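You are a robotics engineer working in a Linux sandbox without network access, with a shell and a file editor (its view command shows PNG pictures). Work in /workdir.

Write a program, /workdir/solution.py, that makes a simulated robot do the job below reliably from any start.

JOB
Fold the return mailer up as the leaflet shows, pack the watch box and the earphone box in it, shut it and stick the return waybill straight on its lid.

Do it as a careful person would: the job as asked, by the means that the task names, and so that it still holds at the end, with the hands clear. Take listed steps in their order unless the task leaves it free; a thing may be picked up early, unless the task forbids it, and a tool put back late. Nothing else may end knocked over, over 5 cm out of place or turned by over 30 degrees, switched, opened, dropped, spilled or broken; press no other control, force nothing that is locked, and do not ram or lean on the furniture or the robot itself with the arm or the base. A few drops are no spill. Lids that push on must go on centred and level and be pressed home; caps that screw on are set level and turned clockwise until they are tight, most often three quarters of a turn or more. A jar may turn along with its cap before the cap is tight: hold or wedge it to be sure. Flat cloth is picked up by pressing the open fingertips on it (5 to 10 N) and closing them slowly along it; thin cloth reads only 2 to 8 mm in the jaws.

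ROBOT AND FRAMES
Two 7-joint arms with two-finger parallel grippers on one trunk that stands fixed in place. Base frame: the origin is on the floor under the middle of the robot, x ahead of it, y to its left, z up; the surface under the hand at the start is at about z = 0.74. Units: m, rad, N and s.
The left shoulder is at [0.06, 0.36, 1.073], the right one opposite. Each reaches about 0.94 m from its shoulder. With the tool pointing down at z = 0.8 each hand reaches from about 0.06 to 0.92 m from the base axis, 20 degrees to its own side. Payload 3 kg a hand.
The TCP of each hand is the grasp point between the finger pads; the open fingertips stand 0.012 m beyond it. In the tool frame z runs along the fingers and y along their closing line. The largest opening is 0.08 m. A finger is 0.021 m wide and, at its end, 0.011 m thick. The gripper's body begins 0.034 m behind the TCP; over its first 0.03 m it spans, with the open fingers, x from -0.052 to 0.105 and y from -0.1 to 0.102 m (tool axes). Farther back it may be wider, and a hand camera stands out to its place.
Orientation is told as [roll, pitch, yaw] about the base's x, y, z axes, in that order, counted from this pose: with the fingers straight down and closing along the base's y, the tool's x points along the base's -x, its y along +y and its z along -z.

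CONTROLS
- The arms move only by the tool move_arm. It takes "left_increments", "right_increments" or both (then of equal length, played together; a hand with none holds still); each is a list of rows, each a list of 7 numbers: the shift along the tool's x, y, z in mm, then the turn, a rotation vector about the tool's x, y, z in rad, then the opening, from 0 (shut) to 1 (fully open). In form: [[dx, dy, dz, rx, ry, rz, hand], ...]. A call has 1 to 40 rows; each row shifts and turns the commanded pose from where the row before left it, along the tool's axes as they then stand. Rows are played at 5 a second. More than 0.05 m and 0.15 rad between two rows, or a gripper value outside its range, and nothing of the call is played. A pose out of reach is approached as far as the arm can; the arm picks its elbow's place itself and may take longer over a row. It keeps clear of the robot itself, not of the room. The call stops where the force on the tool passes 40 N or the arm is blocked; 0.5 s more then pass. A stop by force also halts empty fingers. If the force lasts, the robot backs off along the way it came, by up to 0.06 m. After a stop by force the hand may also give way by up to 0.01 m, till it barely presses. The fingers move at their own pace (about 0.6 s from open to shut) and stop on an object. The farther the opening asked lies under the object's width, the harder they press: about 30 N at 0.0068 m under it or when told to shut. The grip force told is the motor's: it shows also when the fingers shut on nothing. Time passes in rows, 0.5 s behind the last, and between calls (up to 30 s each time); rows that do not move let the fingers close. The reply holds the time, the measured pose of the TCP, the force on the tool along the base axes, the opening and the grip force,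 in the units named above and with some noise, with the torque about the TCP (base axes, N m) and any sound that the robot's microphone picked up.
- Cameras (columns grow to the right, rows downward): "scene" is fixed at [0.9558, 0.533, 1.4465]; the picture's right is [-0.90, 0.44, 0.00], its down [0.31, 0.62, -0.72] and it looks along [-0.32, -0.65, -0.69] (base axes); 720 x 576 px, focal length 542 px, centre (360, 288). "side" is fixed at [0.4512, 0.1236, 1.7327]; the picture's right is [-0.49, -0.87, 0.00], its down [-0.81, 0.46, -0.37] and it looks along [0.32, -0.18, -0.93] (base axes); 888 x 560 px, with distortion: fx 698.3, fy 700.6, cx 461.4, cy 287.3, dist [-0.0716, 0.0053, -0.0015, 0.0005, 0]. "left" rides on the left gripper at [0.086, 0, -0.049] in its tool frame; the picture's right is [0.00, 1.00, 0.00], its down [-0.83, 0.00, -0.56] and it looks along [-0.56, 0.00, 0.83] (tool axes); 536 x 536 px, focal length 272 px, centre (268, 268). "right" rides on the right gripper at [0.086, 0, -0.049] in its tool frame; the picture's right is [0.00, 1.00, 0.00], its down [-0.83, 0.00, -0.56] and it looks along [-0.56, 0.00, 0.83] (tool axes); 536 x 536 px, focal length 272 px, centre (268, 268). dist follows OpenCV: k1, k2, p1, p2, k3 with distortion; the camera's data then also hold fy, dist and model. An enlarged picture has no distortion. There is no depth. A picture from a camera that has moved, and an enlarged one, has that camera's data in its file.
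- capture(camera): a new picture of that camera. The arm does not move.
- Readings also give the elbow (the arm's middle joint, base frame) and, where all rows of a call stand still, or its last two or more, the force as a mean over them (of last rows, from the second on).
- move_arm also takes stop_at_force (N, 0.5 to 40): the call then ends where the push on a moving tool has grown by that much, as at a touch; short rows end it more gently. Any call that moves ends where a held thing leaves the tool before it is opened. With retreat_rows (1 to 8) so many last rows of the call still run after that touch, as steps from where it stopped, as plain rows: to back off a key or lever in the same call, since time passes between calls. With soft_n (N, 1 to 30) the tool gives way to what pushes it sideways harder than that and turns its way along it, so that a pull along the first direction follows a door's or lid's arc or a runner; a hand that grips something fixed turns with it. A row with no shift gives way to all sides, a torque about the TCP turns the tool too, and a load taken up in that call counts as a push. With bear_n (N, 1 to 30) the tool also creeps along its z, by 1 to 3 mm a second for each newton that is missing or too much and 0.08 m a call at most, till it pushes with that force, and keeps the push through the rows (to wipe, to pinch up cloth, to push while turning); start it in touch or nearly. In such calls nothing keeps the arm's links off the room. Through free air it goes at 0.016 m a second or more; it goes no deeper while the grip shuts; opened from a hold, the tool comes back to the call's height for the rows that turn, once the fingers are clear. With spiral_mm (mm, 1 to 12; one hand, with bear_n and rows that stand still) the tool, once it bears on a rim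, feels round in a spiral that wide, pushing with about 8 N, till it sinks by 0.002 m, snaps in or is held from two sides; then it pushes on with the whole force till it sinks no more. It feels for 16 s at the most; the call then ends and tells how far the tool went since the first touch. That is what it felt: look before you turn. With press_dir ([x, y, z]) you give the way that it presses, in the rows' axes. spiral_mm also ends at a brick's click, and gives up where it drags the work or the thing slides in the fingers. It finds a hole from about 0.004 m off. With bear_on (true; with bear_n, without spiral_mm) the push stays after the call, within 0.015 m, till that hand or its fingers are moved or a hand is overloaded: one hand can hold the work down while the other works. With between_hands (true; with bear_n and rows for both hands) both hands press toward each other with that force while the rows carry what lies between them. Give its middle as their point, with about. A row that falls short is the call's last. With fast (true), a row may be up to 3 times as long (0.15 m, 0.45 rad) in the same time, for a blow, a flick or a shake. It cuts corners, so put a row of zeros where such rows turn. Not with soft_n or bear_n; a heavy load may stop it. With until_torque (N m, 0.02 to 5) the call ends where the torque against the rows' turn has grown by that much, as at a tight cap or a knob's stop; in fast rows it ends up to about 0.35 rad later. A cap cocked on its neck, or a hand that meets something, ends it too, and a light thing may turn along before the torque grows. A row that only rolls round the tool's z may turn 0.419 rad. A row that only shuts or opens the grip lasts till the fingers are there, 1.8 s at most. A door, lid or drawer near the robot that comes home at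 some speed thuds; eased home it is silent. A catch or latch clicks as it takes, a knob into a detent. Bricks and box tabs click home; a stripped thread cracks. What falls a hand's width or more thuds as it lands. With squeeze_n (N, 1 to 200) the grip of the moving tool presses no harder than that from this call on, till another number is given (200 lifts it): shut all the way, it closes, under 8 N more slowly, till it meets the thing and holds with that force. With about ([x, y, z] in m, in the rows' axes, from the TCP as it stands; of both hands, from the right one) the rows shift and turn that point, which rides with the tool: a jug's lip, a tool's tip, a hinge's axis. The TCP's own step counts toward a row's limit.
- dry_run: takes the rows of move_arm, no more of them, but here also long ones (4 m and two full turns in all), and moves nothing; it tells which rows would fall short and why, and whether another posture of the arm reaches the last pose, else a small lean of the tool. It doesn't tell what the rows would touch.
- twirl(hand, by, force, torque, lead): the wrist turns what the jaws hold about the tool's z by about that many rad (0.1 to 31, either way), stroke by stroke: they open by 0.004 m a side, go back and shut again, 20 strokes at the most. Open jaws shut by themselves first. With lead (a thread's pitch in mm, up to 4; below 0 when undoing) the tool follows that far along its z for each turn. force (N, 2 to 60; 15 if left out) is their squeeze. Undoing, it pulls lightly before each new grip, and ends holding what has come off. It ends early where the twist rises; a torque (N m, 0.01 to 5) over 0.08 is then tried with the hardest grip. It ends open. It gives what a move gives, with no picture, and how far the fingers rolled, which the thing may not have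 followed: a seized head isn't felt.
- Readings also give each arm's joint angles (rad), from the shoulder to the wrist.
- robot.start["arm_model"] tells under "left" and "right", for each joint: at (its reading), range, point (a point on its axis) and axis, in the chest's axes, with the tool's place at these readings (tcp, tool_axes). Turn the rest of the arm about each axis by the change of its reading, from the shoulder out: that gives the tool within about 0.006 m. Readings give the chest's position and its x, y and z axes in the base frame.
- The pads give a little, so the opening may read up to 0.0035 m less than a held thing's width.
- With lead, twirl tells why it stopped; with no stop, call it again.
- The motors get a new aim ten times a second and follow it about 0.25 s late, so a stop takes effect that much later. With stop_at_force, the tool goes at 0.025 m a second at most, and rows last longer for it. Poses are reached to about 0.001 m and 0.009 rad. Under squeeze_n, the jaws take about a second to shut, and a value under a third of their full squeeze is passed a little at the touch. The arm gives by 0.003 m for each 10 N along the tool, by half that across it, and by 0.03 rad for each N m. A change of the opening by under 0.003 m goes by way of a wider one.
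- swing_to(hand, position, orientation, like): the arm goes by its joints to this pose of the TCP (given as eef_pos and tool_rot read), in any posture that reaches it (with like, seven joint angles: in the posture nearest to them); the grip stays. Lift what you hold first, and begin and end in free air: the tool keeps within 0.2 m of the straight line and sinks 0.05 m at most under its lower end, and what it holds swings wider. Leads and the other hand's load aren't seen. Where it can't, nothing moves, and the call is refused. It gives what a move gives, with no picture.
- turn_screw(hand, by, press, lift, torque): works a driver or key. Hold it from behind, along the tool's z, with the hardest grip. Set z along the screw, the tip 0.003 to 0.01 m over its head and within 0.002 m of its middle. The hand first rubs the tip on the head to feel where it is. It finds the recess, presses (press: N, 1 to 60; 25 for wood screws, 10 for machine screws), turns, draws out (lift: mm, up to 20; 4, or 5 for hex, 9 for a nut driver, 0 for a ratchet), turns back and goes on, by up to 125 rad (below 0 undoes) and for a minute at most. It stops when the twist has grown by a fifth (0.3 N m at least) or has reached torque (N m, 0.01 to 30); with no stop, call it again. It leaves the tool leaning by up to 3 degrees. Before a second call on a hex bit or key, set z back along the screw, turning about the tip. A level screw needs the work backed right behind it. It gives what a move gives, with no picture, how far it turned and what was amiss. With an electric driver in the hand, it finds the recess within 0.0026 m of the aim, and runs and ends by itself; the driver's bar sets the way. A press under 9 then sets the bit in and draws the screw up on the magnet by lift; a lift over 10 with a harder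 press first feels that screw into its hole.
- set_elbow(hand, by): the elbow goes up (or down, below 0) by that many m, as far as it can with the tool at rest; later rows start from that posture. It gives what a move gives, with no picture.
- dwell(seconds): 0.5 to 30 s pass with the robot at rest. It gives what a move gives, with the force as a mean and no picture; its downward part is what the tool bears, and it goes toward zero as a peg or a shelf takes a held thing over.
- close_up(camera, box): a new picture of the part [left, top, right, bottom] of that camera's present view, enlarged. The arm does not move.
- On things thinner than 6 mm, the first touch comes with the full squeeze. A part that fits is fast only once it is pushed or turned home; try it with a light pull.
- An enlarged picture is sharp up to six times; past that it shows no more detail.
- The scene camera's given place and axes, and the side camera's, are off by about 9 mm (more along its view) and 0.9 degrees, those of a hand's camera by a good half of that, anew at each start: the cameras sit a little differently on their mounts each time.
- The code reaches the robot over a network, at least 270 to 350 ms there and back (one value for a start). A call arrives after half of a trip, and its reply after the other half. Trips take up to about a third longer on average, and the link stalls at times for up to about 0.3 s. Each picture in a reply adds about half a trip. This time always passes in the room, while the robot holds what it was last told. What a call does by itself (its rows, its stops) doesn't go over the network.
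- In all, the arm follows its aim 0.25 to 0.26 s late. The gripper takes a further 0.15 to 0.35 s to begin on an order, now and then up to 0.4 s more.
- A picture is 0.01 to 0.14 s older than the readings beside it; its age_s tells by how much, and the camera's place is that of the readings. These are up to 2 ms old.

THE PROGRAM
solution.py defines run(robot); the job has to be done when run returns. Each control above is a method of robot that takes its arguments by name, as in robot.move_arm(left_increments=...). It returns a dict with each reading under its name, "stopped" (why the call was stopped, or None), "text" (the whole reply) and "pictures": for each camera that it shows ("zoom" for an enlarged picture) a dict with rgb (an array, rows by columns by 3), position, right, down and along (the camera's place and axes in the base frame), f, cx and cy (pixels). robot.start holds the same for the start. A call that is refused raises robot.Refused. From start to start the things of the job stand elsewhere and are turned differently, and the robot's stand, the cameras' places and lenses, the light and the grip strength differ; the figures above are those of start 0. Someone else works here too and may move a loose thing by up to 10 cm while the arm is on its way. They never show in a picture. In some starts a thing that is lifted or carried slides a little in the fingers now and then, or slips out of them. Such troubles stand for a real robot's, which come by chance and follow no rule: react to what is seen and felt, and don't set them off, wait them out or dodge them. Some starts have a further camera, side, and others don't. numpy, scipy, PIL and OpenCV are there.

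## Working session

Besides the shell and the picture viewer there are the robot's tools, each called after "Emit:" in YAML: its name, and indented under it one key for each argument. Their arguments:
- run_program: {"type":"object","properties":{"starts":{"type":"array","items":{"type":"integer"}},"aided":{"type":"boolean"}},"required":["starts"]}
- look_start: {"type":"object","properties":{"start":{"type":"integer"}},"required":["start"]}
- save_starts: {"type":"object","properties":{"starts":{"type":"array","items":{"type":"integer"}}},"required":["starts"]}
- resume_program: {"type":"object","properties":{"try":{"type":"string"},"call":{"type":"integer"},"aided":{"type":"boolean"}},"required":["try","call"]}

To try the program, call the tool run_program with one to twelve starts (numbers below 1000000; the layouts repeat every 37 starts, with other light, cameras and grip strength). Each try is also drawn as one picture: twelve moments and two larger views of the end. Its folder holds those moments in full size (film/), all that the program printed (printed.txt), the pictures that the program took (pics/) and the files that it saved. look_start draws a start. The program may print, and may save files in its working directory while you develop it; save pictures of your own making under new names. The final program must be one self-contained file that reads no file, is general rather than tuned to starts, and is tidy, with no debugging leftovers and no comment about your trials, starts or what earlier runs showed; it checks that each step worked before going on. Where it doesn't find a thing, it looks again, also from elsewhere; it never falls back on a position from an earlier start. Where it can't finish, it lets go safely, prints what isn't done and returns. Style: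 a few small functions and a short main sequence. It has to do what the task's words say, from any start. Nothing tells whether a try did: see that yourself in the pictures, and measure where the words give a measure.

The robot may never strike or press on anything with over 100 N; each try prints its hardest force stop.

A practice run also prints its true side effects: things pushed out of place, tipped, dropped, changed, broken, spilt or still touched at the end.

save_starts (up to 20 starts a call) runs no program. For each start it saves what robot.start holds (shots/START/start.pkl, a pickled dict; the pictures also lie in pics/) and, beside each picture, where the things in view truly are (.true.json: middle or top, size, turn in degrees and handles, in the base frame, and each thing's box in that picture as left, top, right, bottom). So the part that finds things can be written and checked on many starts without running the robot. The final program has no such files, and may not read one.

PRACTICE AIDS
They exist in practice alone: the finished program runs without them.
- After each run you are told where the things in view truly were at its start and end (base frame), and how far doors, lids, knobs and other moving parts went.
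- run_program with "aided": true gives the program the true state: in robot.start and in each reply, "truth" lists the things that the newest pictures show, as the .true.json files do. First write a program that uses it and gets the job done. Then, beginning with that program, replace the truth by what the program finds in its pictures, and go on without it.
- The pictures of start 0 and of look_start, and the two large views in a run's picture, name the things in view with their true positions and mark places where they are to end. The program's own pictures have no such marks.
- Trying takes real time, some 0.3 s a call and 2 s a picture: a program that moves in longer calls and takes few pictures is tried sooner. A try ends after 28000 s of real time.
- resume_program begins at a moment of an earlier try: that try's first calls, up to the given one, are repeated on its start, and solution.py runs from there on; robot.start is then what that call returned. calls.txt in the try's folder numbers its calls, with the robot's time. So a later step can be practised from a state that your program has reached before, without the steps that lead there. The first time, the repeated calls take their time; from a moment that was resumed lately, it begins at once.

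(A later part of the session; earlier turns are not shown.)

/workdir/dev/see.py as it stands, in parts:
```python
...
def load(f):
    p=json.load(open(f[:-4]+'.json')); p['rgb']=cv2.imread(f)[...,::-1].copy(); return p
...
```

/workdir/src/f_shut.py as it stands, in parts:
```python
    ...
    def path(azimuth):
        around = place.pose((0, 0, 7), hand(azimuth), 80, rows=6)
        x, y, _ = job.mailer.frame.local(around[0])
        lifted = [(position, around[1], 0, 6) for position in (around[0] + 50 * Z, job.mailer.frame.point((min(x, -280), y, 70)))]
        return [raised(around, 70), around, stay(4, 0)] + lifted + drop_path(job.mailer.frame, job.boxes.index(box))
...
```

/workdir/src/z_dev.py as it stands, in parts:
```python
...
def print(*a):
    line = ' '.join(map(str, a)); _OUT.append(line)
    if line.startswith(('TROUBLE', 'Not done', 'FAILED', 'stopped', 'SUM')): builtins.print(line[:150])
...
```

```bash
cd /workdir && cat src/d_job.py src/e_fold.py
```

```text
class Job:
    """What is known of the things and of the table, and what the hands have."""

    def __init__(self, robot):
        self.bot = Bot(robot)
        self.eyes = Eyes(self.bot)
        self.mailer = Mailer('mailer', ('card', 'table'))
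        self.waybill = Thing('waybill', ('white', 'dark', 'table'), (60, 102, 0), z=FEEDER)
        self.boxes = [Thing('earphone box', ('white', 'table'), (85, 52, 18)),
                      Thing('watch box', ('blue', 'table'), (125, 50, 19))]
        self.edge = self.left_edge = None  # the table's front edge (x) and left edge (y)
        self.held = None  # the frame by which a hand holds the mailer
        self.load = {}  # for a hand that carries something, the path that puts it back


def park(job, vantage=VANTAGES[0]):
    """Take the free hands to where their cameras see the mailer."""
    bot, frame, (ahead, out, height, azimuth, lean) = job.bot, job.mailer.frame, vantage
    x = np.clip(frame.x + ahead, 520, 640)
    poses = {side: (np.array([x, frame.y - side * out, TABLE + height]), hand(-side * azimuth, lean), 80, None)
             for side in NAME if side not in job.load and not (job.held and job.held.side == side)}
    paths = {side: [pose] for side, pose in poses.items() if length(pose[0] - bot.aim[side][0]) > 25}
    if paths:
        bot.go(paths, 270)
    for side in paths:
        rest = bot.arm[side].solve(np.array(REST), *bot.aim[side], 30)[0]
        if abs(bot.read(side, 'joint angles') - rest).max() > 0.6:
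            bot.swing(side, rest)


def find(job, thing, folds=()):
    """Where a thing is now; if it doesn't show, look from elsewhere."""
    for vantage in VANTAGES:
        park(job, vantage)
        job.eyes.look()
        if job.eyes.track(thing, folds):
            return thing.frame
    raise Trouble(f'the {thing.name} is nowhere to be seen')


def approach(job, thing, paths, height):
    """Go to the starts of the paths and make sure that the thing is still where they expect it."""
    job.bot.go(paths, height)
    if job.eyes.moved(thing):
        raise Trouble(f'the {thing.name} has been moved')


def bring(job, side, plan, height):
    """Take a load to the start of a path that is planned on the mailer, and follow the mailer if it gets moved."""
    for _ in range(3):
        path = plan(find(job, job.mailer))
        job.bot.go({side: path}, height)
        if not job.eyes.moved(job.mailer):
            return path
    raise Trouble('the mailer does not stay in place')


def survey(job):
    """Find the blank, calibrate the cameras on it, then find the table's edges and the other things."""
    eyes, mailer, looks = job.eyes, job.mailer, []
    mailer.state = Match(eyes.views, mailer).search((560, 0), (240, 330), np.arange(-180, 180, 10), 15)
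    for vantage in VANTAGES[1::-1]:
        park(job, vantage)
        looks.append(eyes.look())
    if not eyes.track(mailer) or not eyes.calibrate(looks, mailer):
        raise Trouble('the blank does not show in one place')
    job.edge = table_edge(eyes.near(), Frame(700, mailer.frame.y - 100, 0))[0]
    job.left_edge = table_edge(eyes.near(), Frame(job.edge + 200, mailer.frame.y + 150, -90))[1]
    for thing in job.boxes + [job.waybill]:
        thing.farthest = job.edge + DEPTH + 12
        match = Match(sum(looks, []), thing)
        thing.state.update(match.search((640, mailer.frame.y), (320, 560), np.arange(-180, 0, 15)))
        find(job, thing)


def beyond_back(job, points):
    """How far some points reach into the back of the table, where the leaflet leans."""
    return (points[..., 0] - 0.3 * (points[..., 2] - TABLE)).max(-1) - job.edge - DEPTH


def crowding(job, points):
    """A cost for each set of points, by how near it comes to the feeder, the boxes and the back of the table."""
    feeder = Thing('feeder', (), (120, 150, FEEDER))
    feeder.put(job.waybill.frame.moved((0, 20, 0)))
    cost = 5 * (20 - feeder.distance(points)).clip(0) + 5 * beyond_back(job, points).clip(0)
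    return cost + sum((12 - box.distance(points)).clip(0) for box in job.boxes if not box.state.get('z'))


def awkwardness(job, side, waypoint):
    """A cost for a hand's pose low over the table, by what it comes near, the trunk included, and by the reach."""
    position, axes, _, _ = waypoint
    reach, outline = length(job.bot.arm[side].outward(position)), position + HAND_OUTLINE @ axes.T
    cramped = max(205 - outline[:, 0].min(), 0) + max(330 - reach, 0)
    return 5 * crowding(job, outline) + 8 * cramped + 20 * max(reach - 750, 0)


def shoving(job, points):
    """A cost for each set of points, by how near to the table's left edge it would push the boxes."""
    cost = 0
    for box in job.boxes:
        low, high = box.solids()[0].min(0), box.solids()[0].max(0)
        abreast = (points[..., 0] > low[0] - 8) & (points[..., 0] < high[0] + 8) & (points[..., 2] < high[2] + 3)
        room = np.inf if box.state.get('z') else max(job.left_edge - box.frame.y - 40, 0)
        cost = cost + 60 * ((points[..., 1] - low[1]) * abreast - room).max(-1).clip(0)
    return cost


def find_way(job, x, span, room=((0, 0),), holder=None):
    """The least crowded way for the mailer to a square place near x, with y in a span.

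    The room is a set of points about the mailer that should be free there; the holder is an arm that needs room too.
    """
    start, outline = find(job, job.mailer), job.mailer.outline()
    for thing in job.boxes + [job.waybill]:
        job.eyes.track(thing)
    xs = x + np.arange(-90, 201, 10)
    grid = np.array(list(product(xs[xs > job.edge + 50], range(-240, 241, 10), [TABLE])))
    twist = wrap(-90 - start.yaw)
    yaws = start.yaw + np.linspace(0, twist, 7 + int(abs(twist) / 12))[1:]
    costs, strides = (cdist(points, grid, 'sqeuclidean') / 300 for points in ([start.origin], grid))
    choices = []
    for yaw in yaws:
        choices.append(costs.argmin(0))
        points = grid[:, None] + outline @ turn(Z, yaw).T
        stretch = (grid[:, 0] + 170 * abs(cos(yaw)) - 740).clip(0)
        total = costs.min(0) + crowding(job, points) + shoving(job, points) + stretch
        costs = total[:, None] + strides
    total += crowding(job, grid[:, None] + slab(room, 0, 0) @ turn(Z, -90).T)
    total += 30 * (abs(grid[:, 0] - x) + abs(grid[:, 1] - grid[:, 1].clip(*span)))
    total += 40 * ((grid[:, 1] - np.mean(span)) / np.ptp(span)) ** 2
    if holder:
        total += 60 * (405 - length(job.bot.arm[holder].outward(grid - (135, 82 * holder, 0)))).clip(0)
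    cells = [total.argmin()]
    for choice in choices[:0:-1]:
        cells.insert(0, choice[cells[0]])
    return [start] + [Frame(*grid[cell, :2], yaw) for cell, yaw in zip(cells, yaws)]


def nearer_hand(frame):
    return LEFT if frame.y > 0 else RIGHT


def hold_front(frame, angle, lift=0, rows=None, gap=0, tool=None):
    """The pose whose jaws lie about the front wall when that stands at an angle."""
    point = [82, -61.5 - 51 * cos(angle), 1.5 + 51 * sin(angle) + lift]
    return frame.pose(point, turn(X, 90 - (tool or angle)) @ hand(0, -12), gap, (0, 0, 0), rows)


def hold(job, side, ahead=(), inset=0):
    """Have the front wall in a hand's jaws; take it anew if it has shifted or the posture doesn't suit what's ahead."""
    bot = job.bot
    if job.held and (job.held.side != side or bot.follow(side, bot.samples(side, ahead))[1] < 0.1
                     or shift(job.held, find(job, job.mailer).on(side).moved((-inset, 0, 0))) > 10):
        let_go(job)
    if not job.held:
        frame = find(job, job.mailer).on(side).moved((-inset, 0, 0))
        angle, back = job.mailer.state['front'], job.mailer.state.get('back', 0)
        steep = np.clip(angle + 14, 62, 89)
        around = hold_front(frame, angle, -1, 5, 60, steep)
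        over = raised(around, 45)
        path = [(over[0] - back / 2 * frame.axes[:, 1], *over[1:]), over, around]
        path += [hold_front(frame, angle, -1, 2, 30, steep), hold_front(frame, steep, rows=4), stay(3)]
        path += [hold_front(frame, 89, 1, 4), hold_front(frame, 89)]
        approach(job, job.mailer, {side: path + list(ahead)}, 230 if 'tuck' in job.mailer.state else 150)
        bot.move({side: path})
        job.held, job.mailer.state['front'] = frame, 89
    if not 1.2 < bot.width(side) < 5:
        raise Trouble('the front wall is not in the jaws')


def carry(job, side, way, ahead=(), angle=89):
    """Draw the mailer by its front wall along a way, unless it is about at the way's end."""
    path = [hold_front(place.on(side), angle, 2) for place in way[1:]] + [hold_front(way[-1].on(side), angle)]
    if shift(way[0], way[-1]) > 16 or angle != 89:
        hold(job, side, path + list(ahead))
        job.bot.move({side: path}, step=18)
        job.held, job.mailer.state['front'] = way[-1].on(side), angle
        job.mailer.put(job.held)


def let_go(job):
    if job.held:
        side, job.held = job.held.side, None
        position = job.bot.aim[side][0]
        job.bot.move({side: [stay(3, 50), straight(position + 35 * Z), straight(position + 60 * Z - 45 * X)]})


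def back_off(job):
    """Put down what the hands carry, open them, and draw each back along its fingers and away from the other."""
    bot, held, job.held = job.bot, job.held, None
    for side in (-held.side, held.side) if held else NAME:
        with suppress(Trouble):
            if held and side == held.side and bot.width(side) > 1.2:
                bot.move({side: [hold_front(held, 80, 3)]}, step=15)
            if side in job.load:
                bot.visit(side, job.load.pop(side), 110)
        position, axes = bot.aim[side]
        back = position - 80 * axes[:, 2]
        back[0] = max(back[0], min(position[0] + 70, 380))
        with suppress(Trouble):
            if position[2] < TABLE + 255:
                gap = min(80, bot.width(side) + 25)
                bot.escape(side, [stay(3, gap), straight(back, 6), straight(back + (10, -50 * side, 20), 3)])


def press_down(frame, x, y, axes, gap=80):
    """Waypoints from over the card till the fingertips press on it."""
    spot = (-10 * np.sign(axes[2, 0]), 0, 12)
    return [frame.pose((x, y, z), axes, gap, spot, rows) for z, rows in ((40, None), (10, 3), (-4, 10))] + [stay(2)]


def slide_blank(job, way):
    """Cage the flat blank between two fingers, in opposite corners of its side flaps, and slide it along a way."""
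    middle, twist = len(way) // 2, np.clip(way[-1].yaw - way[0].yaw, -20, 20)

    def finger(side, diagonal, style, place, out, z, rows=None):
        skew, flip, face = style
        x, y = 162.5 + 10.5 * sin(skew) + 5.5 * cos(skew), 62.2 + 10.5 * cos(skew) + 5.5 * sin(skew)
        frame = Frame(place.x, place.y, place.yaw + 180 * (sin(way[middle].yaw) > 0), side)
        axes = hand(skew * side * diagonal - 90 * flip, 0, -5 * flip * face)
        return frame.pose((x + 0.7 * out, -side * diagonal * (y + out), z), axes, 80, (0, -45 * flip * face, 12), rows)

    def cost(side, diagonal, style):
        poses = [finger(side, diagonal, style, place, 5, 0) for place in way]
        wrung = poses[middle][1][:, 0] @ (cos(30), side * sin(30), 0) > 0.4
        return max(awkwardness(job, side, pose) for pose in poses) + 2000 * wrung + style[0] - 20 * style[2]

    def best(side, diagonal):
        return min((cost(side, diagonal, style), style) for style in product((35, 80), (1, -1), (1, -1)))
    diagonal = min((1, -1), key=lambda diagonal: sum(best(side, diagonal)[0] for side in NAME) - diagonal * twist)
    at = {side: partial(finger, side, diagonal, best(side, diagonal)[1]) for side in NAME}
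    DEV_SLIDE(diagonal, [best(side, diagonal) for side in NAME])
    down = {side: [at[side](way[0], *step) for step in ((10, 45), (10, 20), (10, 0.8, 8), (0, 0.8, 3))]
            for side in NAME}
    along = {side: [at[side](place, 0, 0.8, int(shift(last, place) / 6) + 1) for last, place in zip(way, way[1:])]
             + [at[side](way[-1], 10, z, 3) for z in (2, 100)] for side in NAME}
    approach(job, job.mailer, {side: down[side] + along[side] for side in NAME}, 150)
    job.bot.move(down)
    job.bot.move(along)
    job.mailer.put(way[-1])


def bring_to_edge(job):
    """Slide the blank till it lies square, with its front wall jutting out over the table's edge."""
    for _ in range(6):
        room = job.mailer.outline()[:, :2] + (0, np.clip(435 - job.edge, 0, 70))
        way = find_way(job, job.edge + 90, (-130, 90), room)
        frame = way[0]
        juts = max(job.edge + 65, 368) < frame.x < job.edge + 101
        if juts and abs(wrap(frame.yaw + 90)) < 6 and abs(frame.y - way[-1].y) < 25:
            return frame
        slide_blank(job, [place for place in way if abs(place.yaw - frame.yaw) < 52])
    raise Trouble('the blank does not get to the edge')


def raise_front_wall(job):
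    """Lift the jutting wall with a finger while the other hand holds the base down."""
    frame = bring_to_edge(job)
    side = -nearer_hand(frame)

    def finger(point, rows=None):
        return frame.on(side).pose(point, hand(90, 30), 0, (10, 0, 12), rows)

    def under(angle, rows=None):
        edge = np.array([60, -61.5 - 63 * cos(angle) - 1.5 * sin(angle), 1.5 + 63 * sin(angle) - 1.5 * cos(angle)])
        slope = max(angle, 60)
        return finger(edge + 18 * np.array([0, cos(slope), -sin(slope)]), rows)
    press = press_down(frame.on(-side), 60, 22, hand(-90, 30))
    reach = [finger((60, -140, 90)), finger((60, -137, 30)), finger((60, -134, 0), 3), under(-6, 5)]
    lift = [under(angle) for angle in range(0, 101, 5)] + [stay(4)] + [under(angle) for angle in range(85, 30, -10)]
    approach(job, job.mailer, {-side: press, side: reach + lift}, 150)
    job.bot.move({-side: press, side: reach})
    job.bot.move({side: lift + [finger((60, -135, 35)), reach[0]]})
    job.bot.move({-side: [raised(press[0], 60)]})


def raise_back_wall(job):
    """Draw the blank back on the table. One hand pins the back wall while the other swings the base up."""
    bot, way = job.bot, find_way(job, np.clip(525, job.edge + 75, job.edge + 160), (-130, 80))
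    pins = {side: press_down(way[-1].on(-side), 90, 104, hand(90, -22, 15), 0) for side in NAME}

    def cost(side):
        reach = length(bot.arm[side].outward(hold_front(way[0].on(side), 89)[0]))
        return awkwardness(job, -side, pins[side][-2]) + 5 * max(420 - reach, 0) - side * way[-1].y / 10
    side = min(NAME, key=cost)
    place, pin = way[-1].on(side), pins[side]

    def swung(angle):
        position, axes, gap, _ = hold_front(place, 80 + 0.38 * angle, 123 * sin(angle) + 2)
        return position + place.axes @ Y * (123 - 123 * cos(angle)), axes, gap, None
    up, down = [swung(angle) for angle in range(4, 89, 4)] + [stay(3)], [swung(angle) for angle in range(82, 9, -8)]
    bend = [hold_front(place, 82, 12), hold_front(place, 82, 0, 5, 4.5), stay(3, 0)]
    bend += [hold_front(place, angle) for angle in range(90, 126, 7)] + [stay(15), hold_front(place, 80)]
    carry(job, side, way, up + down + bend, 80)
    approach(job, job.mailer, {-side: pin}, 150)
    bot.move({-side: pin})
    NOTE(bot, 'pinned')
    bot.move({side: up + down[:5]})
    bot.move({-side: [raised(pin[0], -20, 3), raised(pin[0], 160)]})
    bot.move({side: down[5:] + bend})


def work_way(job, side):
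    """The way to a place where the hands reach, and have room for, one side of the mailer."""
    if side == LEFT:
        x = np.clip(525, job.edge + 75, job.edge + 210)
        return find_way(job, x, (-80 if x > 520 else -50, 80), holder=RIGHT)
    x = np.clip(545, job.edge + 75, job.edge + 240)
    return find_way(job, x, (-100, 90 + 1.5 * (x - 495)), SIDE_ROOM)


def overbend_back_wall(job):
    """Card keeps a good half of a bend that is held, so the back wall is pressed far over to make it stand upright."""
    carry(job, job.held.side if job.held else RIGHT, work_way(job, LEFT))
    let_go(job)
    bot, frame, start = job.bot, find(job, job.mailer, {'front': 68}), job.mailer.state['back']

    def behind(angle, reach=218, off=0, rows=None):
        point = (35, 61.5 + reach * cos(angle) + off * sin(angle), 1.5 + reach * sin(angle) - off * cos(angle))
        lean = np.interp(angle, (40, 110, 132, 150), (-22, 5, 40, 36))
        return frame.pose(point, hand(-90, lean), 0, (10, 0, 12), rows)
    press = press_down(frame.on(LEFT), 210, 0, hand(0, -12))
    over = [raised(behind(start - 5, 262), 90), behind(start - 5, 262), behind(start - 3, 238), behind(start + 3, 226)]
    over += [behind(angle) for angle in np.linspace(start + 8, 125, 18)]
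    flat = [behind(angle, reach, 2, 3) for angle, reach in ((131, 190), (135, 150), (139, 110), (142, 80), (146, 58))]
    away = [behind(146, 58, 2, 2), behind(138, 60, 6), behind(125, 120, 15), behind(110, 200, 15),
            behind(100, 230, 15), behind(80, 290)]
    approach(job, job.mailer, {LEFT: press, RIGHT: over + flat + away}, 230)
    bot.move({LEFT: press})
    bot.move({RIGHT: over + flat})
    bot.move({RIGHT: [behind(160, 54, 2, 6), stay(3)]})
    NOTE(bot, 'flat')
    bot.wait(10)
    bot.move({RIGHT: away})
    bot.move({LEFT: [raised(press[0], 130)]})


def lifting(frame, side):
    """How the other hand lifts the mailer for work on a side. It leans back while no locked wall stiffens the base."""
    return [hold_front(frame.on(-side), *step) for step in (((70, 0), (58, 100)) if side == LEFT else ((89, 130),))]


def fold_ears(job, side):
    """Hook the back ear from under the wing, then push both ears in with the back of a finger."""
    way = work_way(job, side)
    carry(job, -side, way, lifting(way[-1], side))
    hold(job, -side, lifting(job.mailer.frame, side))
    bot, frame = job.bot, find(job, job.mailer).on(side)

    def around(angle, reach, off):
        return np.array([100 + reach * cos(angle) + off * sin(angle), 61.5 - reach * sin(angle) + off * cos(angle), 0])

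    def front(angle, out=0):
        return frame.pose(around(angle, 42, 11) * [1, -1, 1] + (out, 0, 38), hand(-90, -10, -10), 80, (0, 45, 12))

    def hook(angle, out=0, back=6):
        azimuth, lean, tilt, gap, reach = (np.interp(angle, (-35, 0, 90), values) for values in (
            (255, 215, 145), (35, 52, 46), (-5, 3, 15), (80, 80, 51), (50, 50, 40)))
        return frame.pose(around(angle, reach, 3) + (out, back, 45), hand(azimuth, lean, tilt), gap, (0, gap / 2, 8))

    def back(angle, out=0):
        sunk, azimuth = (np.interp(angle, (60, 150), values) for values in ((0, 6), (-74, -86)))
        return frame.pose(around(angle, 42, 11) + (out, sunk, 37), hand(azimuth, -28), 80, (0, 45, 12))

    bot.visit(side, [raised(hook(-35, 45, 14), 50), hook(-35, 20, 14), hook(-35, 0, 14)]
              + [hook(angle) for angle in range(-30, 91, 10)] + [stay(4)]
              + [hook(angle) for angle in range(75, 20, -15)] + [hook(25, 30), raised(hook(25, 75, -60), 60)], 90)
    NOTE(bot, 'hooked')
    bot.visit(side, [raised(front(-22), 50)] + [front(angle) for angle in range(-22, 159, 10)] + [stay(8)]
              + [front(angle) for angle in range(145, 60, -10)] + [front(60, 45)], 100)
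    bot.visit(side, [raised(back(25, 45), 35), back(25, 30)]
              + [back(angle) for angle in range(25, 156, 10)] + [stay(25)]
              + [back(angle) for angle in range(145, 80, -10)] + [back(85, 45), raised(back(75, 110), 55)], 60)


def raise_side_wall(job, side):
    """The other hand lifts the mailer by its front wall so that a finger gets under the side flap."""
    hold(job, -side, lifting(job.mailer.frame, side))
    bot, frame = job.bot, find(job, job.mailer).on(side)

    def under(angle, out=0, up=0, rows=None):
        slope = max(angle, 42)
        edge = np.array([103.3 + 130 * cos(angle) + 1.5 * sin(angle), -5, 1.5 + 130 * sin(angle) - 1.5 * cos(angle)])
        axes = hand(180 - 25 * max(angle - 30, 0) / 60, 48)
        return frame.pose(edge - 20 * np.array([cos(slope), 0, sin(slope)]) + (out, 0, up), axes, 0, (10, 0, 12), rows)
    if side == LEFT:
        reach = [under(28, 60), under(28, 15, rows=5)]
        lower = [(66, 50, under(28, rows=4)), (74, 0, under(28, rows=8)), (89, 0, under(32, rows=4))]
    else:
        reach = [under(0, 50, 110), under(0, 0, 112, 5)]
        lower = [(89, 120 * (1 - angle / 48), under(angle, 0, 120 * (1 - angle / 48), 3)) for angle in range(0, 49, 12)]
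    fold = [under(angle) for angle in range(36 if side == LEFT else 52, 95, 4)] + [stay(4)]
    fold += [under(angle) for angle in range(85, 35, -9)] + [under(40, 35, 20)]
    bot.go({side: reach + fold}, 100)
    bot.move({-side: lifting(job.held, side) + [stay(2)]}, step=14)
    bot.move({side: reach})
    bot.move({-side: [hold_front(job.held, angle, up, pose[3]) for angle, up, pose in lower],
              side: [pose for *_, pose in lower]})
    NOTE(bot, 'on finger')
    bot.move({side: fold})
    bot.clicks = 0


def nudge_back_wall(job, frame, angle=89):
    """Jolts let the back wall sink open: set it upright again."""
    def behind(angle, reach=222, rows=None):
        point = (62, 63 + reach * cos(angle), 1.5 + reach * sin(angle))
        return frame.pose(point, hand(-90, -15 * (reach > 250), -15), 0, (10, 0, 12), rows)
    job.bot.visit(frame.side, [behind(58, 300), behind(58), behind(72, rows=4), behind(angle, rows=12), stay(3),
                               behind(angle - 8, rows=6), behind(angle - 10, 290)], 285)
    NOTE(job.bot, 'nudged')


def roll_side_wall(job, side):
    """One finger wraps the flap over and down, the other backs the outer wall."""
    if job.bot.clicks:
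        return
    hold(job, -side)
    bot, frame, state = job.bot, find(job, job.mailer).on(side), job.mailer.state
    if side == LEFT:
        nudge_back_wall(job, frame)

    def finger(x, z, gap, tilt, rows=None):
        return frame.pose((x, -4, z), hand(-90, -6, tilt), gap, (0, gap / 2, 12), rows)
    upright = [finger(x, z, 10, -22) for x, z in ((250, 100), (246, 74), (226, 58))]
    upright += [finger(116 + 108 * cos(angle), 1.5 + 108 * sin(angle), np.interp(angle, (48, 72), (10, 45)), -20)
                for angle in range(30, 91, 6)]
    over = [finger(x, z, 45, tilt, 2) for x, z, tilt in (
        (104, 108, -17), (92, 104, -20), (80, 98, -23), (72, 88, -25), (67, 76, -25))]
    curled = [finger(*step, 4) for step in (
        (150, 120, 80, -42), (112, 92, 80, -42), (92, 97, 72, -42), (76, 92, 60, -38), (67, 76, 45, -25))]
    down = [finger(*step, 3) for step in (
        (66, 64, 45, -22), (67, 52, 42, -16), (73, 40, 35, -10), (82, 32, 26, -6), (89, 30, 18, -3))]
    path = curled if state.get(('inner', side), 0) > 35 else upright + over
    bot.visit(side, path + [stay(2)] + down + [stay(2), astride(frame, 30, 4, 18)], 110)
    state.update({('outer', side): 50, ('top', side): 46, ('inner', side): 60})
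    NOTE(bot, 'down')
    seat_tabs(bot, frame)


def astride(frame, z, rows, gap=0, x=0, y=0):
    """The pose whose jaws lie about a side wall."""
    return frame.pose((100 + x, y - 4, z), hand(-90), gap, rows=rows)


def seat_tabs(bot, frame):
    """Squeeze the double wall flat, loosen the grip and rub the palm on it till its tabs click into the base."""
    at, side = partial(astride, frame), frame.side
    for z in (10, 10, 8, 8, 7):
        with suppress(Trouble):
            if not bot.clicks:
                bot.move({side: [at(30, 4), stay(9)]})
                NOTE(bot, f'pressed 0 {frame.local(bot.pose(frame.side)[0])[2] - 12:.1f} grip {bot.read(frame.side, "gripper_force")}')
                gap = bot.width(side) - 0.6
                bot.move({side: [stay(4, gap + 4.5), stay(6, gap), at(z + 2, 8, gap), stay(4)]})
                NOTE(bot, f'pressed {z} {frame.local(bot.pose(frame.side)[0])[2] - 12:.1f} grip {bot.read(frame.side, "gripper_force")}')
            if not bot.clicks:
                rub = [at(z, 3, gap, x, y) for x, y in ((1.5, 0), (-1.5, 0), (0, 3), (0, -3), (0, 0))]
                bot.move({side: rub + [stay(4)]})
                NOTE(bot, f'pressed {z} {frame.local(bot.pose(frame.side)[0])[2] - 12:.1f} grip {bot.read(frame.side, "gripper_force")}')
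    bot.move({side: [at(24, 3, 12), stay(4, 30), at(30, 3, 30), at(80, None, 30), at(125, None, 30, 80), stay(5)]})


def locked(job, side):
    """Whether a side wall has clicked home; its folds are then fixed."""
    if job.bot.clicks:
        folds = {'outer': 90, 'top': 79, 'inner': 101, 'front ear': 90, 'back ear': 90}
        job.mailer.state.update({(fold, side): angle for fold, angle in folds.items()}, back=84)
        job.mailer.rigid |= {(fold, side) for fold in folds}
    return job.bot.clicks > 0
```

```bash
cd /workdir && ls runs/072_start130 runs/072_start130/film; cat dev/sheet.py; cat src/z_dev.py; cat dev/mkprobe.sh
```

```text
runs/072_start130:
calls.txt
film
film.png
pics
printed.txt
solution.py

runs/072_start130/film:
00_0s.png
01_124s.png
02_236s.png
03_447s.png
04_635s.png
05_799s.png
06_906s.png
07_1010s.png
08_1083s.png
09_1166s.png
10_1197s.png
11_1257s.png
import sys,cv2,numpy as np,glob
run=sys.argv[1]; out=sys.argv[2]; cols=int(sys.argv[3]); size=int(sys.argv[4]); ims=[]
for n in sys.argv[5:]:
    f=glob.glob(f'/workdir/runs/{run}/pics/{n}_*.png') or glob.glob(f'/workdir/runs/{run}/film/{n}*.png'); im=cv2.imread(f[0]); h,w=im.shape[:2]; k=size/max(h,w)
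    im=cv2.resize(im,None,fx=k,fy=k,interpolation=cv2.INTER_AREA); c=np.zeros((size,size,3),np.uint8); c[:im.shape[0],:im.shape[1]]=im[:size,:size]; cv2.putText(c,f[0].split('/')[-1],(5,18),0,.55,(0,255,255),1); ims.append(c)
while len(ims)%cols: ims.append(ims[0]*0)
cv2.imwrite(out,np.vstack([np.hstack(ims[i:i+cols]) for i in range(0,len(ims),cols)]))
import pickle, base64, traceback, builtins, time as _time
_OUT = []
def print(*a):
    line = ' '.join(map(str, a)); _OUT.append(line)
    if line.startswith(('TROUBLE', 'Not done', 'FAILED', 'stopped', 'SUM')): builtins.print(line[:150])
np.set_printoptions(precision=1, suppress=True, linewidth=220)
TRUTH, SEEN, TRACKS, STATES, LOG, DEV = {}, {}, [], {}, [], {'n': 0, 't': 0, 'quiet': False}
KEY = {'front wall': 'front', 'back wall': 'back', 'lid': 'lid', 'tuck flap': 'tuck'}
KEY.update({f'{n} {a}': (b, s) for s, n in NAME.items() for a, b in (('front ear', 'front ear'), ('back ear', 'back ear'), ('lid wing', 'wing'), ('outer wall', 'outer'), ('wall top', 'top'), ('inner wall', 'inner'))})
def short(k): return k if isinstance(k, str) else 'LR'[k[1] > 0] + k[0].replace('ront ', '').replace('ack ', '')
class Spy:
    def __init__(s, robot): s.robot, s.start, s.Refused = robot, robot.start, robot.Refused; s.note(robot.start)
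    def note(s, r):
        DEV['t'] = r.get('time') or DEV['t']
        for t in r.get('truth') or []:
            n = t['name'].replace('return mailer ', ''); t['t'] = DEV['t']; TRUTH[n] = t
            if n in ('label feeder', 'watch box', 'earphone box'):
                p = np.r_[np.array(t['centre']) * 1000, t['yaw']]; old = SEEN.setdefault(n, p)
                if (np.linalg.norm(p[:3] - old[:3]) > 8 or abs((p[3] - old[3] + 90) % 180 - 90) > 8) and p[2] < 780 and t['tilt'] < 100:
                    print(f"   ~ {DEV['t']:.0f}s {n} moved", old, '->', p); SEEN[n] = p
    def __getattr__(s, name):
        def call(**k):
            DEV['n'] += 1; r = getattr(s.robot, name)(**k); s.note(r)
            if r.get('stopped') and name != 'capture': print(f"   ! {DEV['t']:.0f}s #{DEV['n']}", r['stopped'][:200])
            if name == 'capture' and re.search('click|thud', r['text']): print(f"   > {DEV['t']:.0f}s #{DEV['n']} capture", re.search('.*(click|thud).*', r['text'])[0])
            if name != 'capture':
                extra = [l for l in r['text'].split('\n') if l.strip() and not re.match(r'(time|left_|right_|chest|stopped|truth)', l)]
                LOG.append((DEV['n'], DEV['t'], {**{a: b for a, b in r.items() if a not in ('pictures', 'text')}, 'call': name, 'args': k, 'extra': extra}))
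                for l in extra:
                    if re.search('short|click|thud|crack', l) and not r.get('stopped'): print(f"   > {DEV['t']:.0f}s #{DEV['n']}", l[:260])
            return r
        return call
def angles(now=True):
    return {KEY[n]: t['now'] for n, t in TRUTH.items() if n in KEY and (not now or DEV['t'] - t['t'] < 0.01 + now)}
def NOTE(bot, tag=''):
    if 'return mailer' not in TRUTH: return
    t = TRUTH['return mailer']
    print(f"  {DEV['t']:.0f}s {tag} |", ' '.join(f'{short(k)}={v:.0f}' for k, v in angles(1e-3).items() if abs(v) > 4), '| M', np.array(t['centre']) * 1000 - [0, 0, 741], t['yaw'], t['tilt'],
          '| F', *(np.linalg.norm(bot.force(s)).round() for s in NAME), f'w {bot.width(LEFT):.1f} {bot.width(RIGHT):.1f}')
def LAB(job, F):
    job.eyes.look()
    if 'return waybill' not in TRUTH: return
    t = TRUTH['return waybill']; print('   label', F.local(np.array(t['centre']) * 1000), t['yaw'] - F.yaw, t['tilt'], f"age {DEV['t'] - t['t']:.0f}")
    record(job.eyes, job.waybill, dict(job.waybill.state), (), 'lab', tcp=job.bot.pose(RIGHT))
def record(eyes, thing, before, folds, kind, **k):
    TRACKS.append(dict(n=DEV['n'], t=DEV['t'], views=[(v.camera, v.call, v.balls) for v in eyes.views], mounts={c: m.copy() for c, m in eyes.mounts.items()}, tables=eyes.tables, name=thing.name, colour=thing.colour, size=thing.size,
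                       before=before, folds=folds, after=dict(thing.state), truth=dict(TRUTH), kind=kind, **k))
def miss(thing):
    t = TRUTH.get({'mailer': 'return mailer', 'waybill': 'return waybill'}.get(thing.name, thing.name))
    if not t: return None
    per = 360 if thing.name == 'mailer' else 180
    return np.array([thing.state['x'] - t['centre'][0] * 1000, thing.state['y'] - t['centre'][1] * 1000, (thing.state['yaw'] - t['yaw'] + per / 2) % per - per / 2])
_track, _moved, _view = Eyes.track, Eyes.moved, Eyes.view
def dev_view(eyes, camera, picture):
    v = _view(eyes, camera, picture); DEV[camera] = v.call = DEV.get(camera, -1) + 1; v.balls = np.vstack([eyes.bot.follow(side, None)[2][0] for side in NAME]); return v
def dev_track(eyes, thing, folds=()):
    before, t0 = dict(thing.state), _time.process_time(); ok = _track(eyes, thing, folds); record(eyes, thing, before, folds, 'track', ok=ok); e = miss(thing)
    if e is None:
        if folds or not ok: print(f"  {DEV['t']:.0f}s see {thing.name}", ok, np.array([thing.state[k] for k in POSE]), ' '.join(f'{short(k)}={v:.0f}' for k, v in thing.state.items() if k in Mailer.PANELS))
        return ok
    A = angles(8) if thing.name == 'mailer' else {}
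    bad = ' '.join(f'{short(k)}={thing.state.get(k, 0):.0f}/{v:.0f}' for k, v in A.items() if abs(thing.state.get(k, 0) - v) > 9 or k in folds)
    if folds or not ok or abs(e).max() > 2.5: print(f"  {DEV['t']:.0f}s see {thing.name}", '' if ok else 'NOT FOUND', 'err', e, bad, f'cpu {_time.process_time() - t0:.1f}')
    if CHEAT and (abs(e).max() > 5 or not ok) and not thing.state.get('z', 0) % 75:
        print('   CHEAT pose'); ok = True
        for k, d in zip(POSE, e): thing.state[k] -= d
    for k, v in A.items():
        if CHEAT and abs(thing.state.get(k, 0) - v) > 18: print('   CHEAT', short(k), round(thing.state.get(k, 0)), v); thing.state[k] = v
    return ok
def dev_moved(eyes, thing):
    before = dict(thing.state); m = _moved(eyes, thing); record(eyes, thing, before, (), 'moved', ok=m); e = miss(thing)
    if e is not None:
        true = np.hypot(*e[:2]) + 2 * abs(e[2])
        if m or true > 9: print(f"  {DEV['t']:.0f}s moved? {thing.name}", m, 'true', e)
        if CHEAT and (m and true < 8 or not m and true > 16): print('   CHEAT moved'); return not m
    return m
Eyes.view, Eyes.track, Eyes.moved = dev_view, dev_track, dev_moved
def REPORT(job, trouble):
    print(f"TROUBLE {DEV['t']:.0f}s #{DEV['n']}", trouble, [f'{f.name}:{f.lineno}' for f in traceback.extract_tb(trouble.__traceback__)][1:]); NOTE(job.bot, 'at trouble')
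    DEV['troubles'] = DEV.get('troubles', 0) + 1
    if DEV['troubles'] > MAX_TROUBLES: raise Stop()
def DEV_PACKED(job, inside): print('   packed?', inside.name, job.mailer.frame.local(inside.frame.origin), round(inside.frame.yaw - job.mailer.frame.yaw), round(Match(job.eyes.near(), inside).agreement(), 2), 'err', miss(inside))
def DEV_HELD(job, label, match):
    t = TRUTH.get('return waybill'); record(job.eyes, label, dict(label.state), (), 'held', tcp=job.bot.pose(RIGHT))
    print('   held', np.array([label.state[k] for k in POSE]) - (39.1, 30.8, -50), round(match.agreement(), 2), *(['true', label.jaws.local(np.array(t['centre']) * 1000) - (39.1, 30.8, 0), t['yaw'], t['tilt']] if t else []))
def DEV_SLIDE(diagonal, faces): print('   slide', diagonal, [(round(c), f) for c, f in faces])
class Stop(Exception): pass
def DEV_START(job, todo):
    if RESUME:
        for t, s in zip([job.mailer, job.waybill] + job.boxes, RESUME['things']): t.state = s
        job.left_edge, job.mailer.rigid = RESUME.get('left_edge', 435), RESUME.get('rigid', set()); job.edge, job.held = RESUME['edge'], RESUME['held'] and Frame(*RESUME['held']); job.bot.aim, job.bot.gap = RESUME['aim'], RESUME['gap']
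        job.eyes.mounts, job.eyes.tables, job.eyes.moment = RESUME['mounts'], RESUME['tables'], None
        todo = todo[[n for n, _, _ in todo].index(RESUME['step']):]
    return todo
def DEV_STEP(job, name):
    print(f"== {DEV['t']:.0f}s #{DEV['n']} {name}", *([np.array([job.mailer.state[k] for k in POSE]), job.edge, job.left_edge] if job.edge else []))
    h = job.held
    STATES[DEV['n']] = dict(step=name, things=[dict(t.state) for t in [job.mailer, job.waybill] + job.boxes], edge=job.edge, left_edge=job.left_edge, rigid=set(job.mailer.rigid), held=h and (h.x, h.y, h.yaw, h.side), aim=dict(job.bot.aim), gap=dict(job.bot.gap),
                            mounts={c: m.copy() for c, m in job.eyes.mounts.items()}, tables=job.eyes.tables, model=job.bot.robot.start['arm_model'])
    if name == STOP_AT: raise Stop()
    return True
def DEV_END(job): NOTE(job.bot, 'end')
def dev_run(robot):
    if RESUME: robot.start.setdefault('arm_model', RESUME['model']); robot.start['pictures'] = {}; DEV['n'] = RESUME['n']
    try: _run(Spy(robot))
    except Stop: print('stopped')
    finally: pickle.dump(dict(tracks=TRACKS, states=STATES, log=LOG), open('dev.pkl', 'wb')); open('dev.txt', 'w').write('\n'.join(_OUT) + '\n')
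python3 - "$1" <<'EOP'
import pickle,sys
m=pickle.load(open('/workdir/shots/27/start.pkl','rb'))['arm_model']
open('/tmp/probe.py','w').write(f'MODEL = {m!r}\n'+open('/workdir/dev/probe_head.py').read()+open(sys.argv[1]).read())
EOP
./mk probe=/tmp/probe.py
```

```bash
cd /workdir && python3 - <<'E'
import cv2,glob,numpy as np
ims=[]
for s in (121,124,129,130,133,136,138,140,144,125,128,134):
    f=glob.glob(f'runs/072_start{s}/film/08_*')[0]
    im=cv2.imread(f); print(s,f,im.shape, len(glob.glob(f'runs/072_start{s}/pics/*.png')))
    h,w=im.shape[:2]; k=480/w
    im=cv2.resize(im,None,fx=k,fy=k,interpolation=cv2.INTER_AREA); cv2.putText(im,f'{s} '+f.split('/')[-1],(5,18),0,.55,(0,255,255),1); ims.append(im)
cv2.imwrite('/tmp/s.png',np.vstack([np.hstack(ims[i:i+4]) for i in range(0,12,4)]))
E
tail -5 runs/072_start121/printed.txt; ls runs/072_start121/pics | tail -12
```

```text
121 runs/072_start121/film/08_1044s.png (400, 640, 3) 212
124 runs/072_start124/film/08_1128s.png (400, 640, 3) 220
129 runs/072_start129/film/08_1017s.png (400, 640, 3) 212
130 runs/072_start130/film/08_1083s.png (400, 640, 3) 236
133 runs/072_start133/film/08_1041s.png (400, 640, 3) 232
136 runs/072_start136/film/08_1074s.png (400, 640, 3) 240
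138 runs/072_start138/film/08_1032s.png (400, 640, 3) 224
140 runs/072_start140/film/08_976s.png (400, 640, 3) 208
144 runs/072_start144/film/08_1016s.png (400, 640, 3) 216
125 runs/072_start125/film/08_1066s.png (400, 640, 3) 220
128 runs/072_start128/film/08_1068s.png (400, 640, 3) 224
134 runs/072_start134/film/08_1057s.png (400, 640, 3) 220
493_left.json
493_left.png
494_side.json
494_side.png
498_scene.json
498_scene.png
499_right.json
499_right.png
500_left.json
500_left.png
501_side.json
501_side.png
```

View /tmp/s.png

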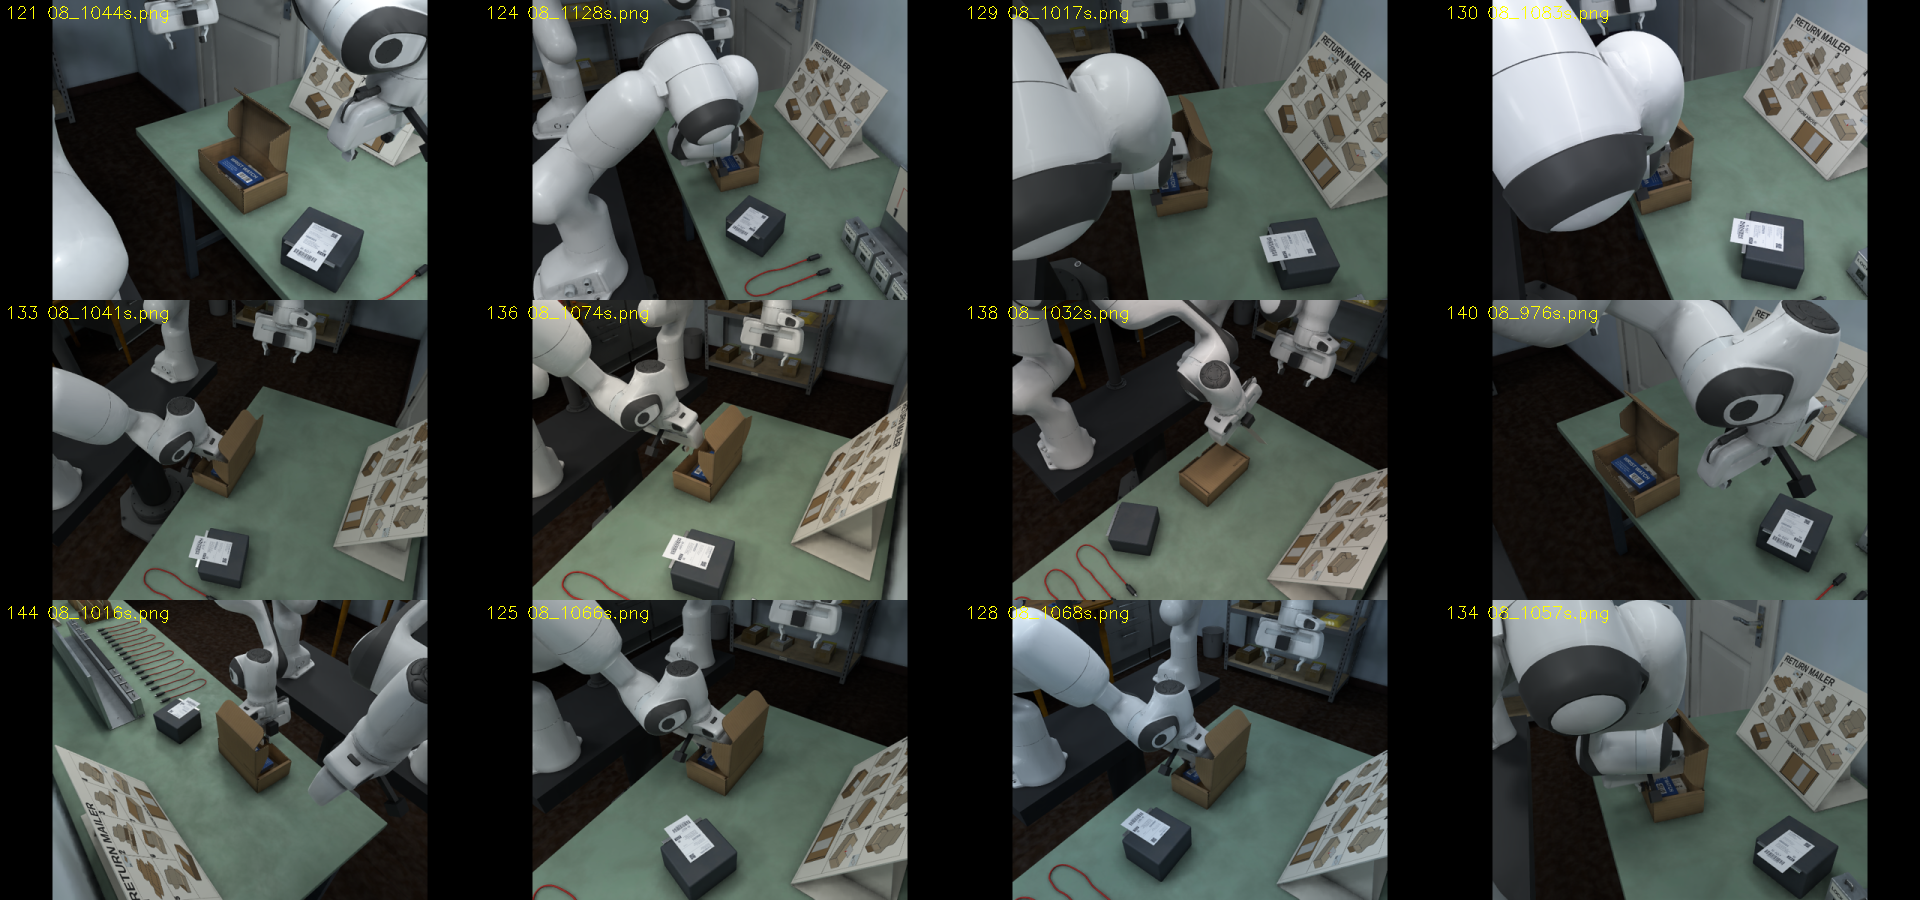

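```bash
cd /workdir && sed -n 330,345p runs/072_start121/calls.txt | cut -c1-200; cat runs/072_start130/printed.txt; cat runs/072_start121/pics/500_left.json | head -30
```

```text
330 849.2 s capture
331 855.3 s move_arm
332 859.3 s move_arm
333 862.3 s move_arm
334 862.6 s capture
335 863.1 s capture
336 863.6 s capture
337 864.1 s capture
338 869.2 s move_arm
339 870.7 s swing_to
340 872.1 s swing_to
341 873.5 s swing_to
342 873.9 s capture
343 874.4 s capture
344 874.8 s capture
345 875.3 s capture
packing the watch box: stopped in row 12 (left hand): the held thing left the tool; the commanded pose is now the measured one
{"position": [0.5375, 0.3339, 1.0396], "right": [1.0, 0.0012, -0.0027], "down": [0.0027, -0.6878, 0.7259], "along": [-0.001, -0.7259, -0.6878], "f": 271.7, "cx": 268.0, "cy": 268.0, "age_s": 0.042}
```

```bash
cd /workdir && cat > /tmp/packed.py <<'E'
import cv2,glob,numpy as np,sys,json,os
run=sys.argv[1]; ims=[]
for s in sys.argv[2:]:
    best=None
    for f in sorted(glob.glob(f'runs/{run}_start{s}/pics/*_left.png')+glob.glob(f'runs/{run}_start{s}/pics/*_right.png')):
        n=int(os.path.basename(f).split('_')[0])
        if n<300: continue
        j=json.load(open(f[:-4]+'.json'))
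        if j['position'][2]<1.0 or abs(j['along'][0])>0.1: continue
        im=cv2.imread(f).astype(np.float32)+3
        b=(np.log(im[...,0]/im[...,2])>0.7)&(im[...,0]>50)&(np.log(im[...,0]/im[...,1])>0.35)
        c=(np.log(im[...,2]/im[...,0])>0.35)
        c=cv2.morphologyEx(c.astype(np.uint8),cv2.MORPH_CLOSE,np.ones((61,61)))>0
        sc=(b&c)[60:400,150:400].sum()
        if best is None or sc>best[0]: best=(sc,f,b&c)
    im=cv2.imread(best[1]); ys,xs=np.nonzero(best[2][60:400,150:400]); cy,cx=int(np.median(ys))+60,int(np.median(xs))+150
    im=cv2.copyMakeBorder(im,100,100,100,100,0)[cy:cy+200,cx:cx+200]
    im=cv2.resize(im,(400,400),interpolation=cv2.INTER_CUBIC); cv2.putText(im,f'{s} '+os.path.basename(best[1]),(5,18),0,.55,(0,255,255),1); ims.append(im)
while len(ims)%4: ims.append(ims[0]*0)
cv2.imwrite('/tmp/s.png',np.vstack([np.hstack(ims[i:i+4]) for i in range(0,len(ims),4)]))
E
cp /tmp/packed.py dev/packed.py; python3 dev/packed.py 072 121 124 129 130 133 136 138 140 144 125 128 134
```

```text
(no output)
```

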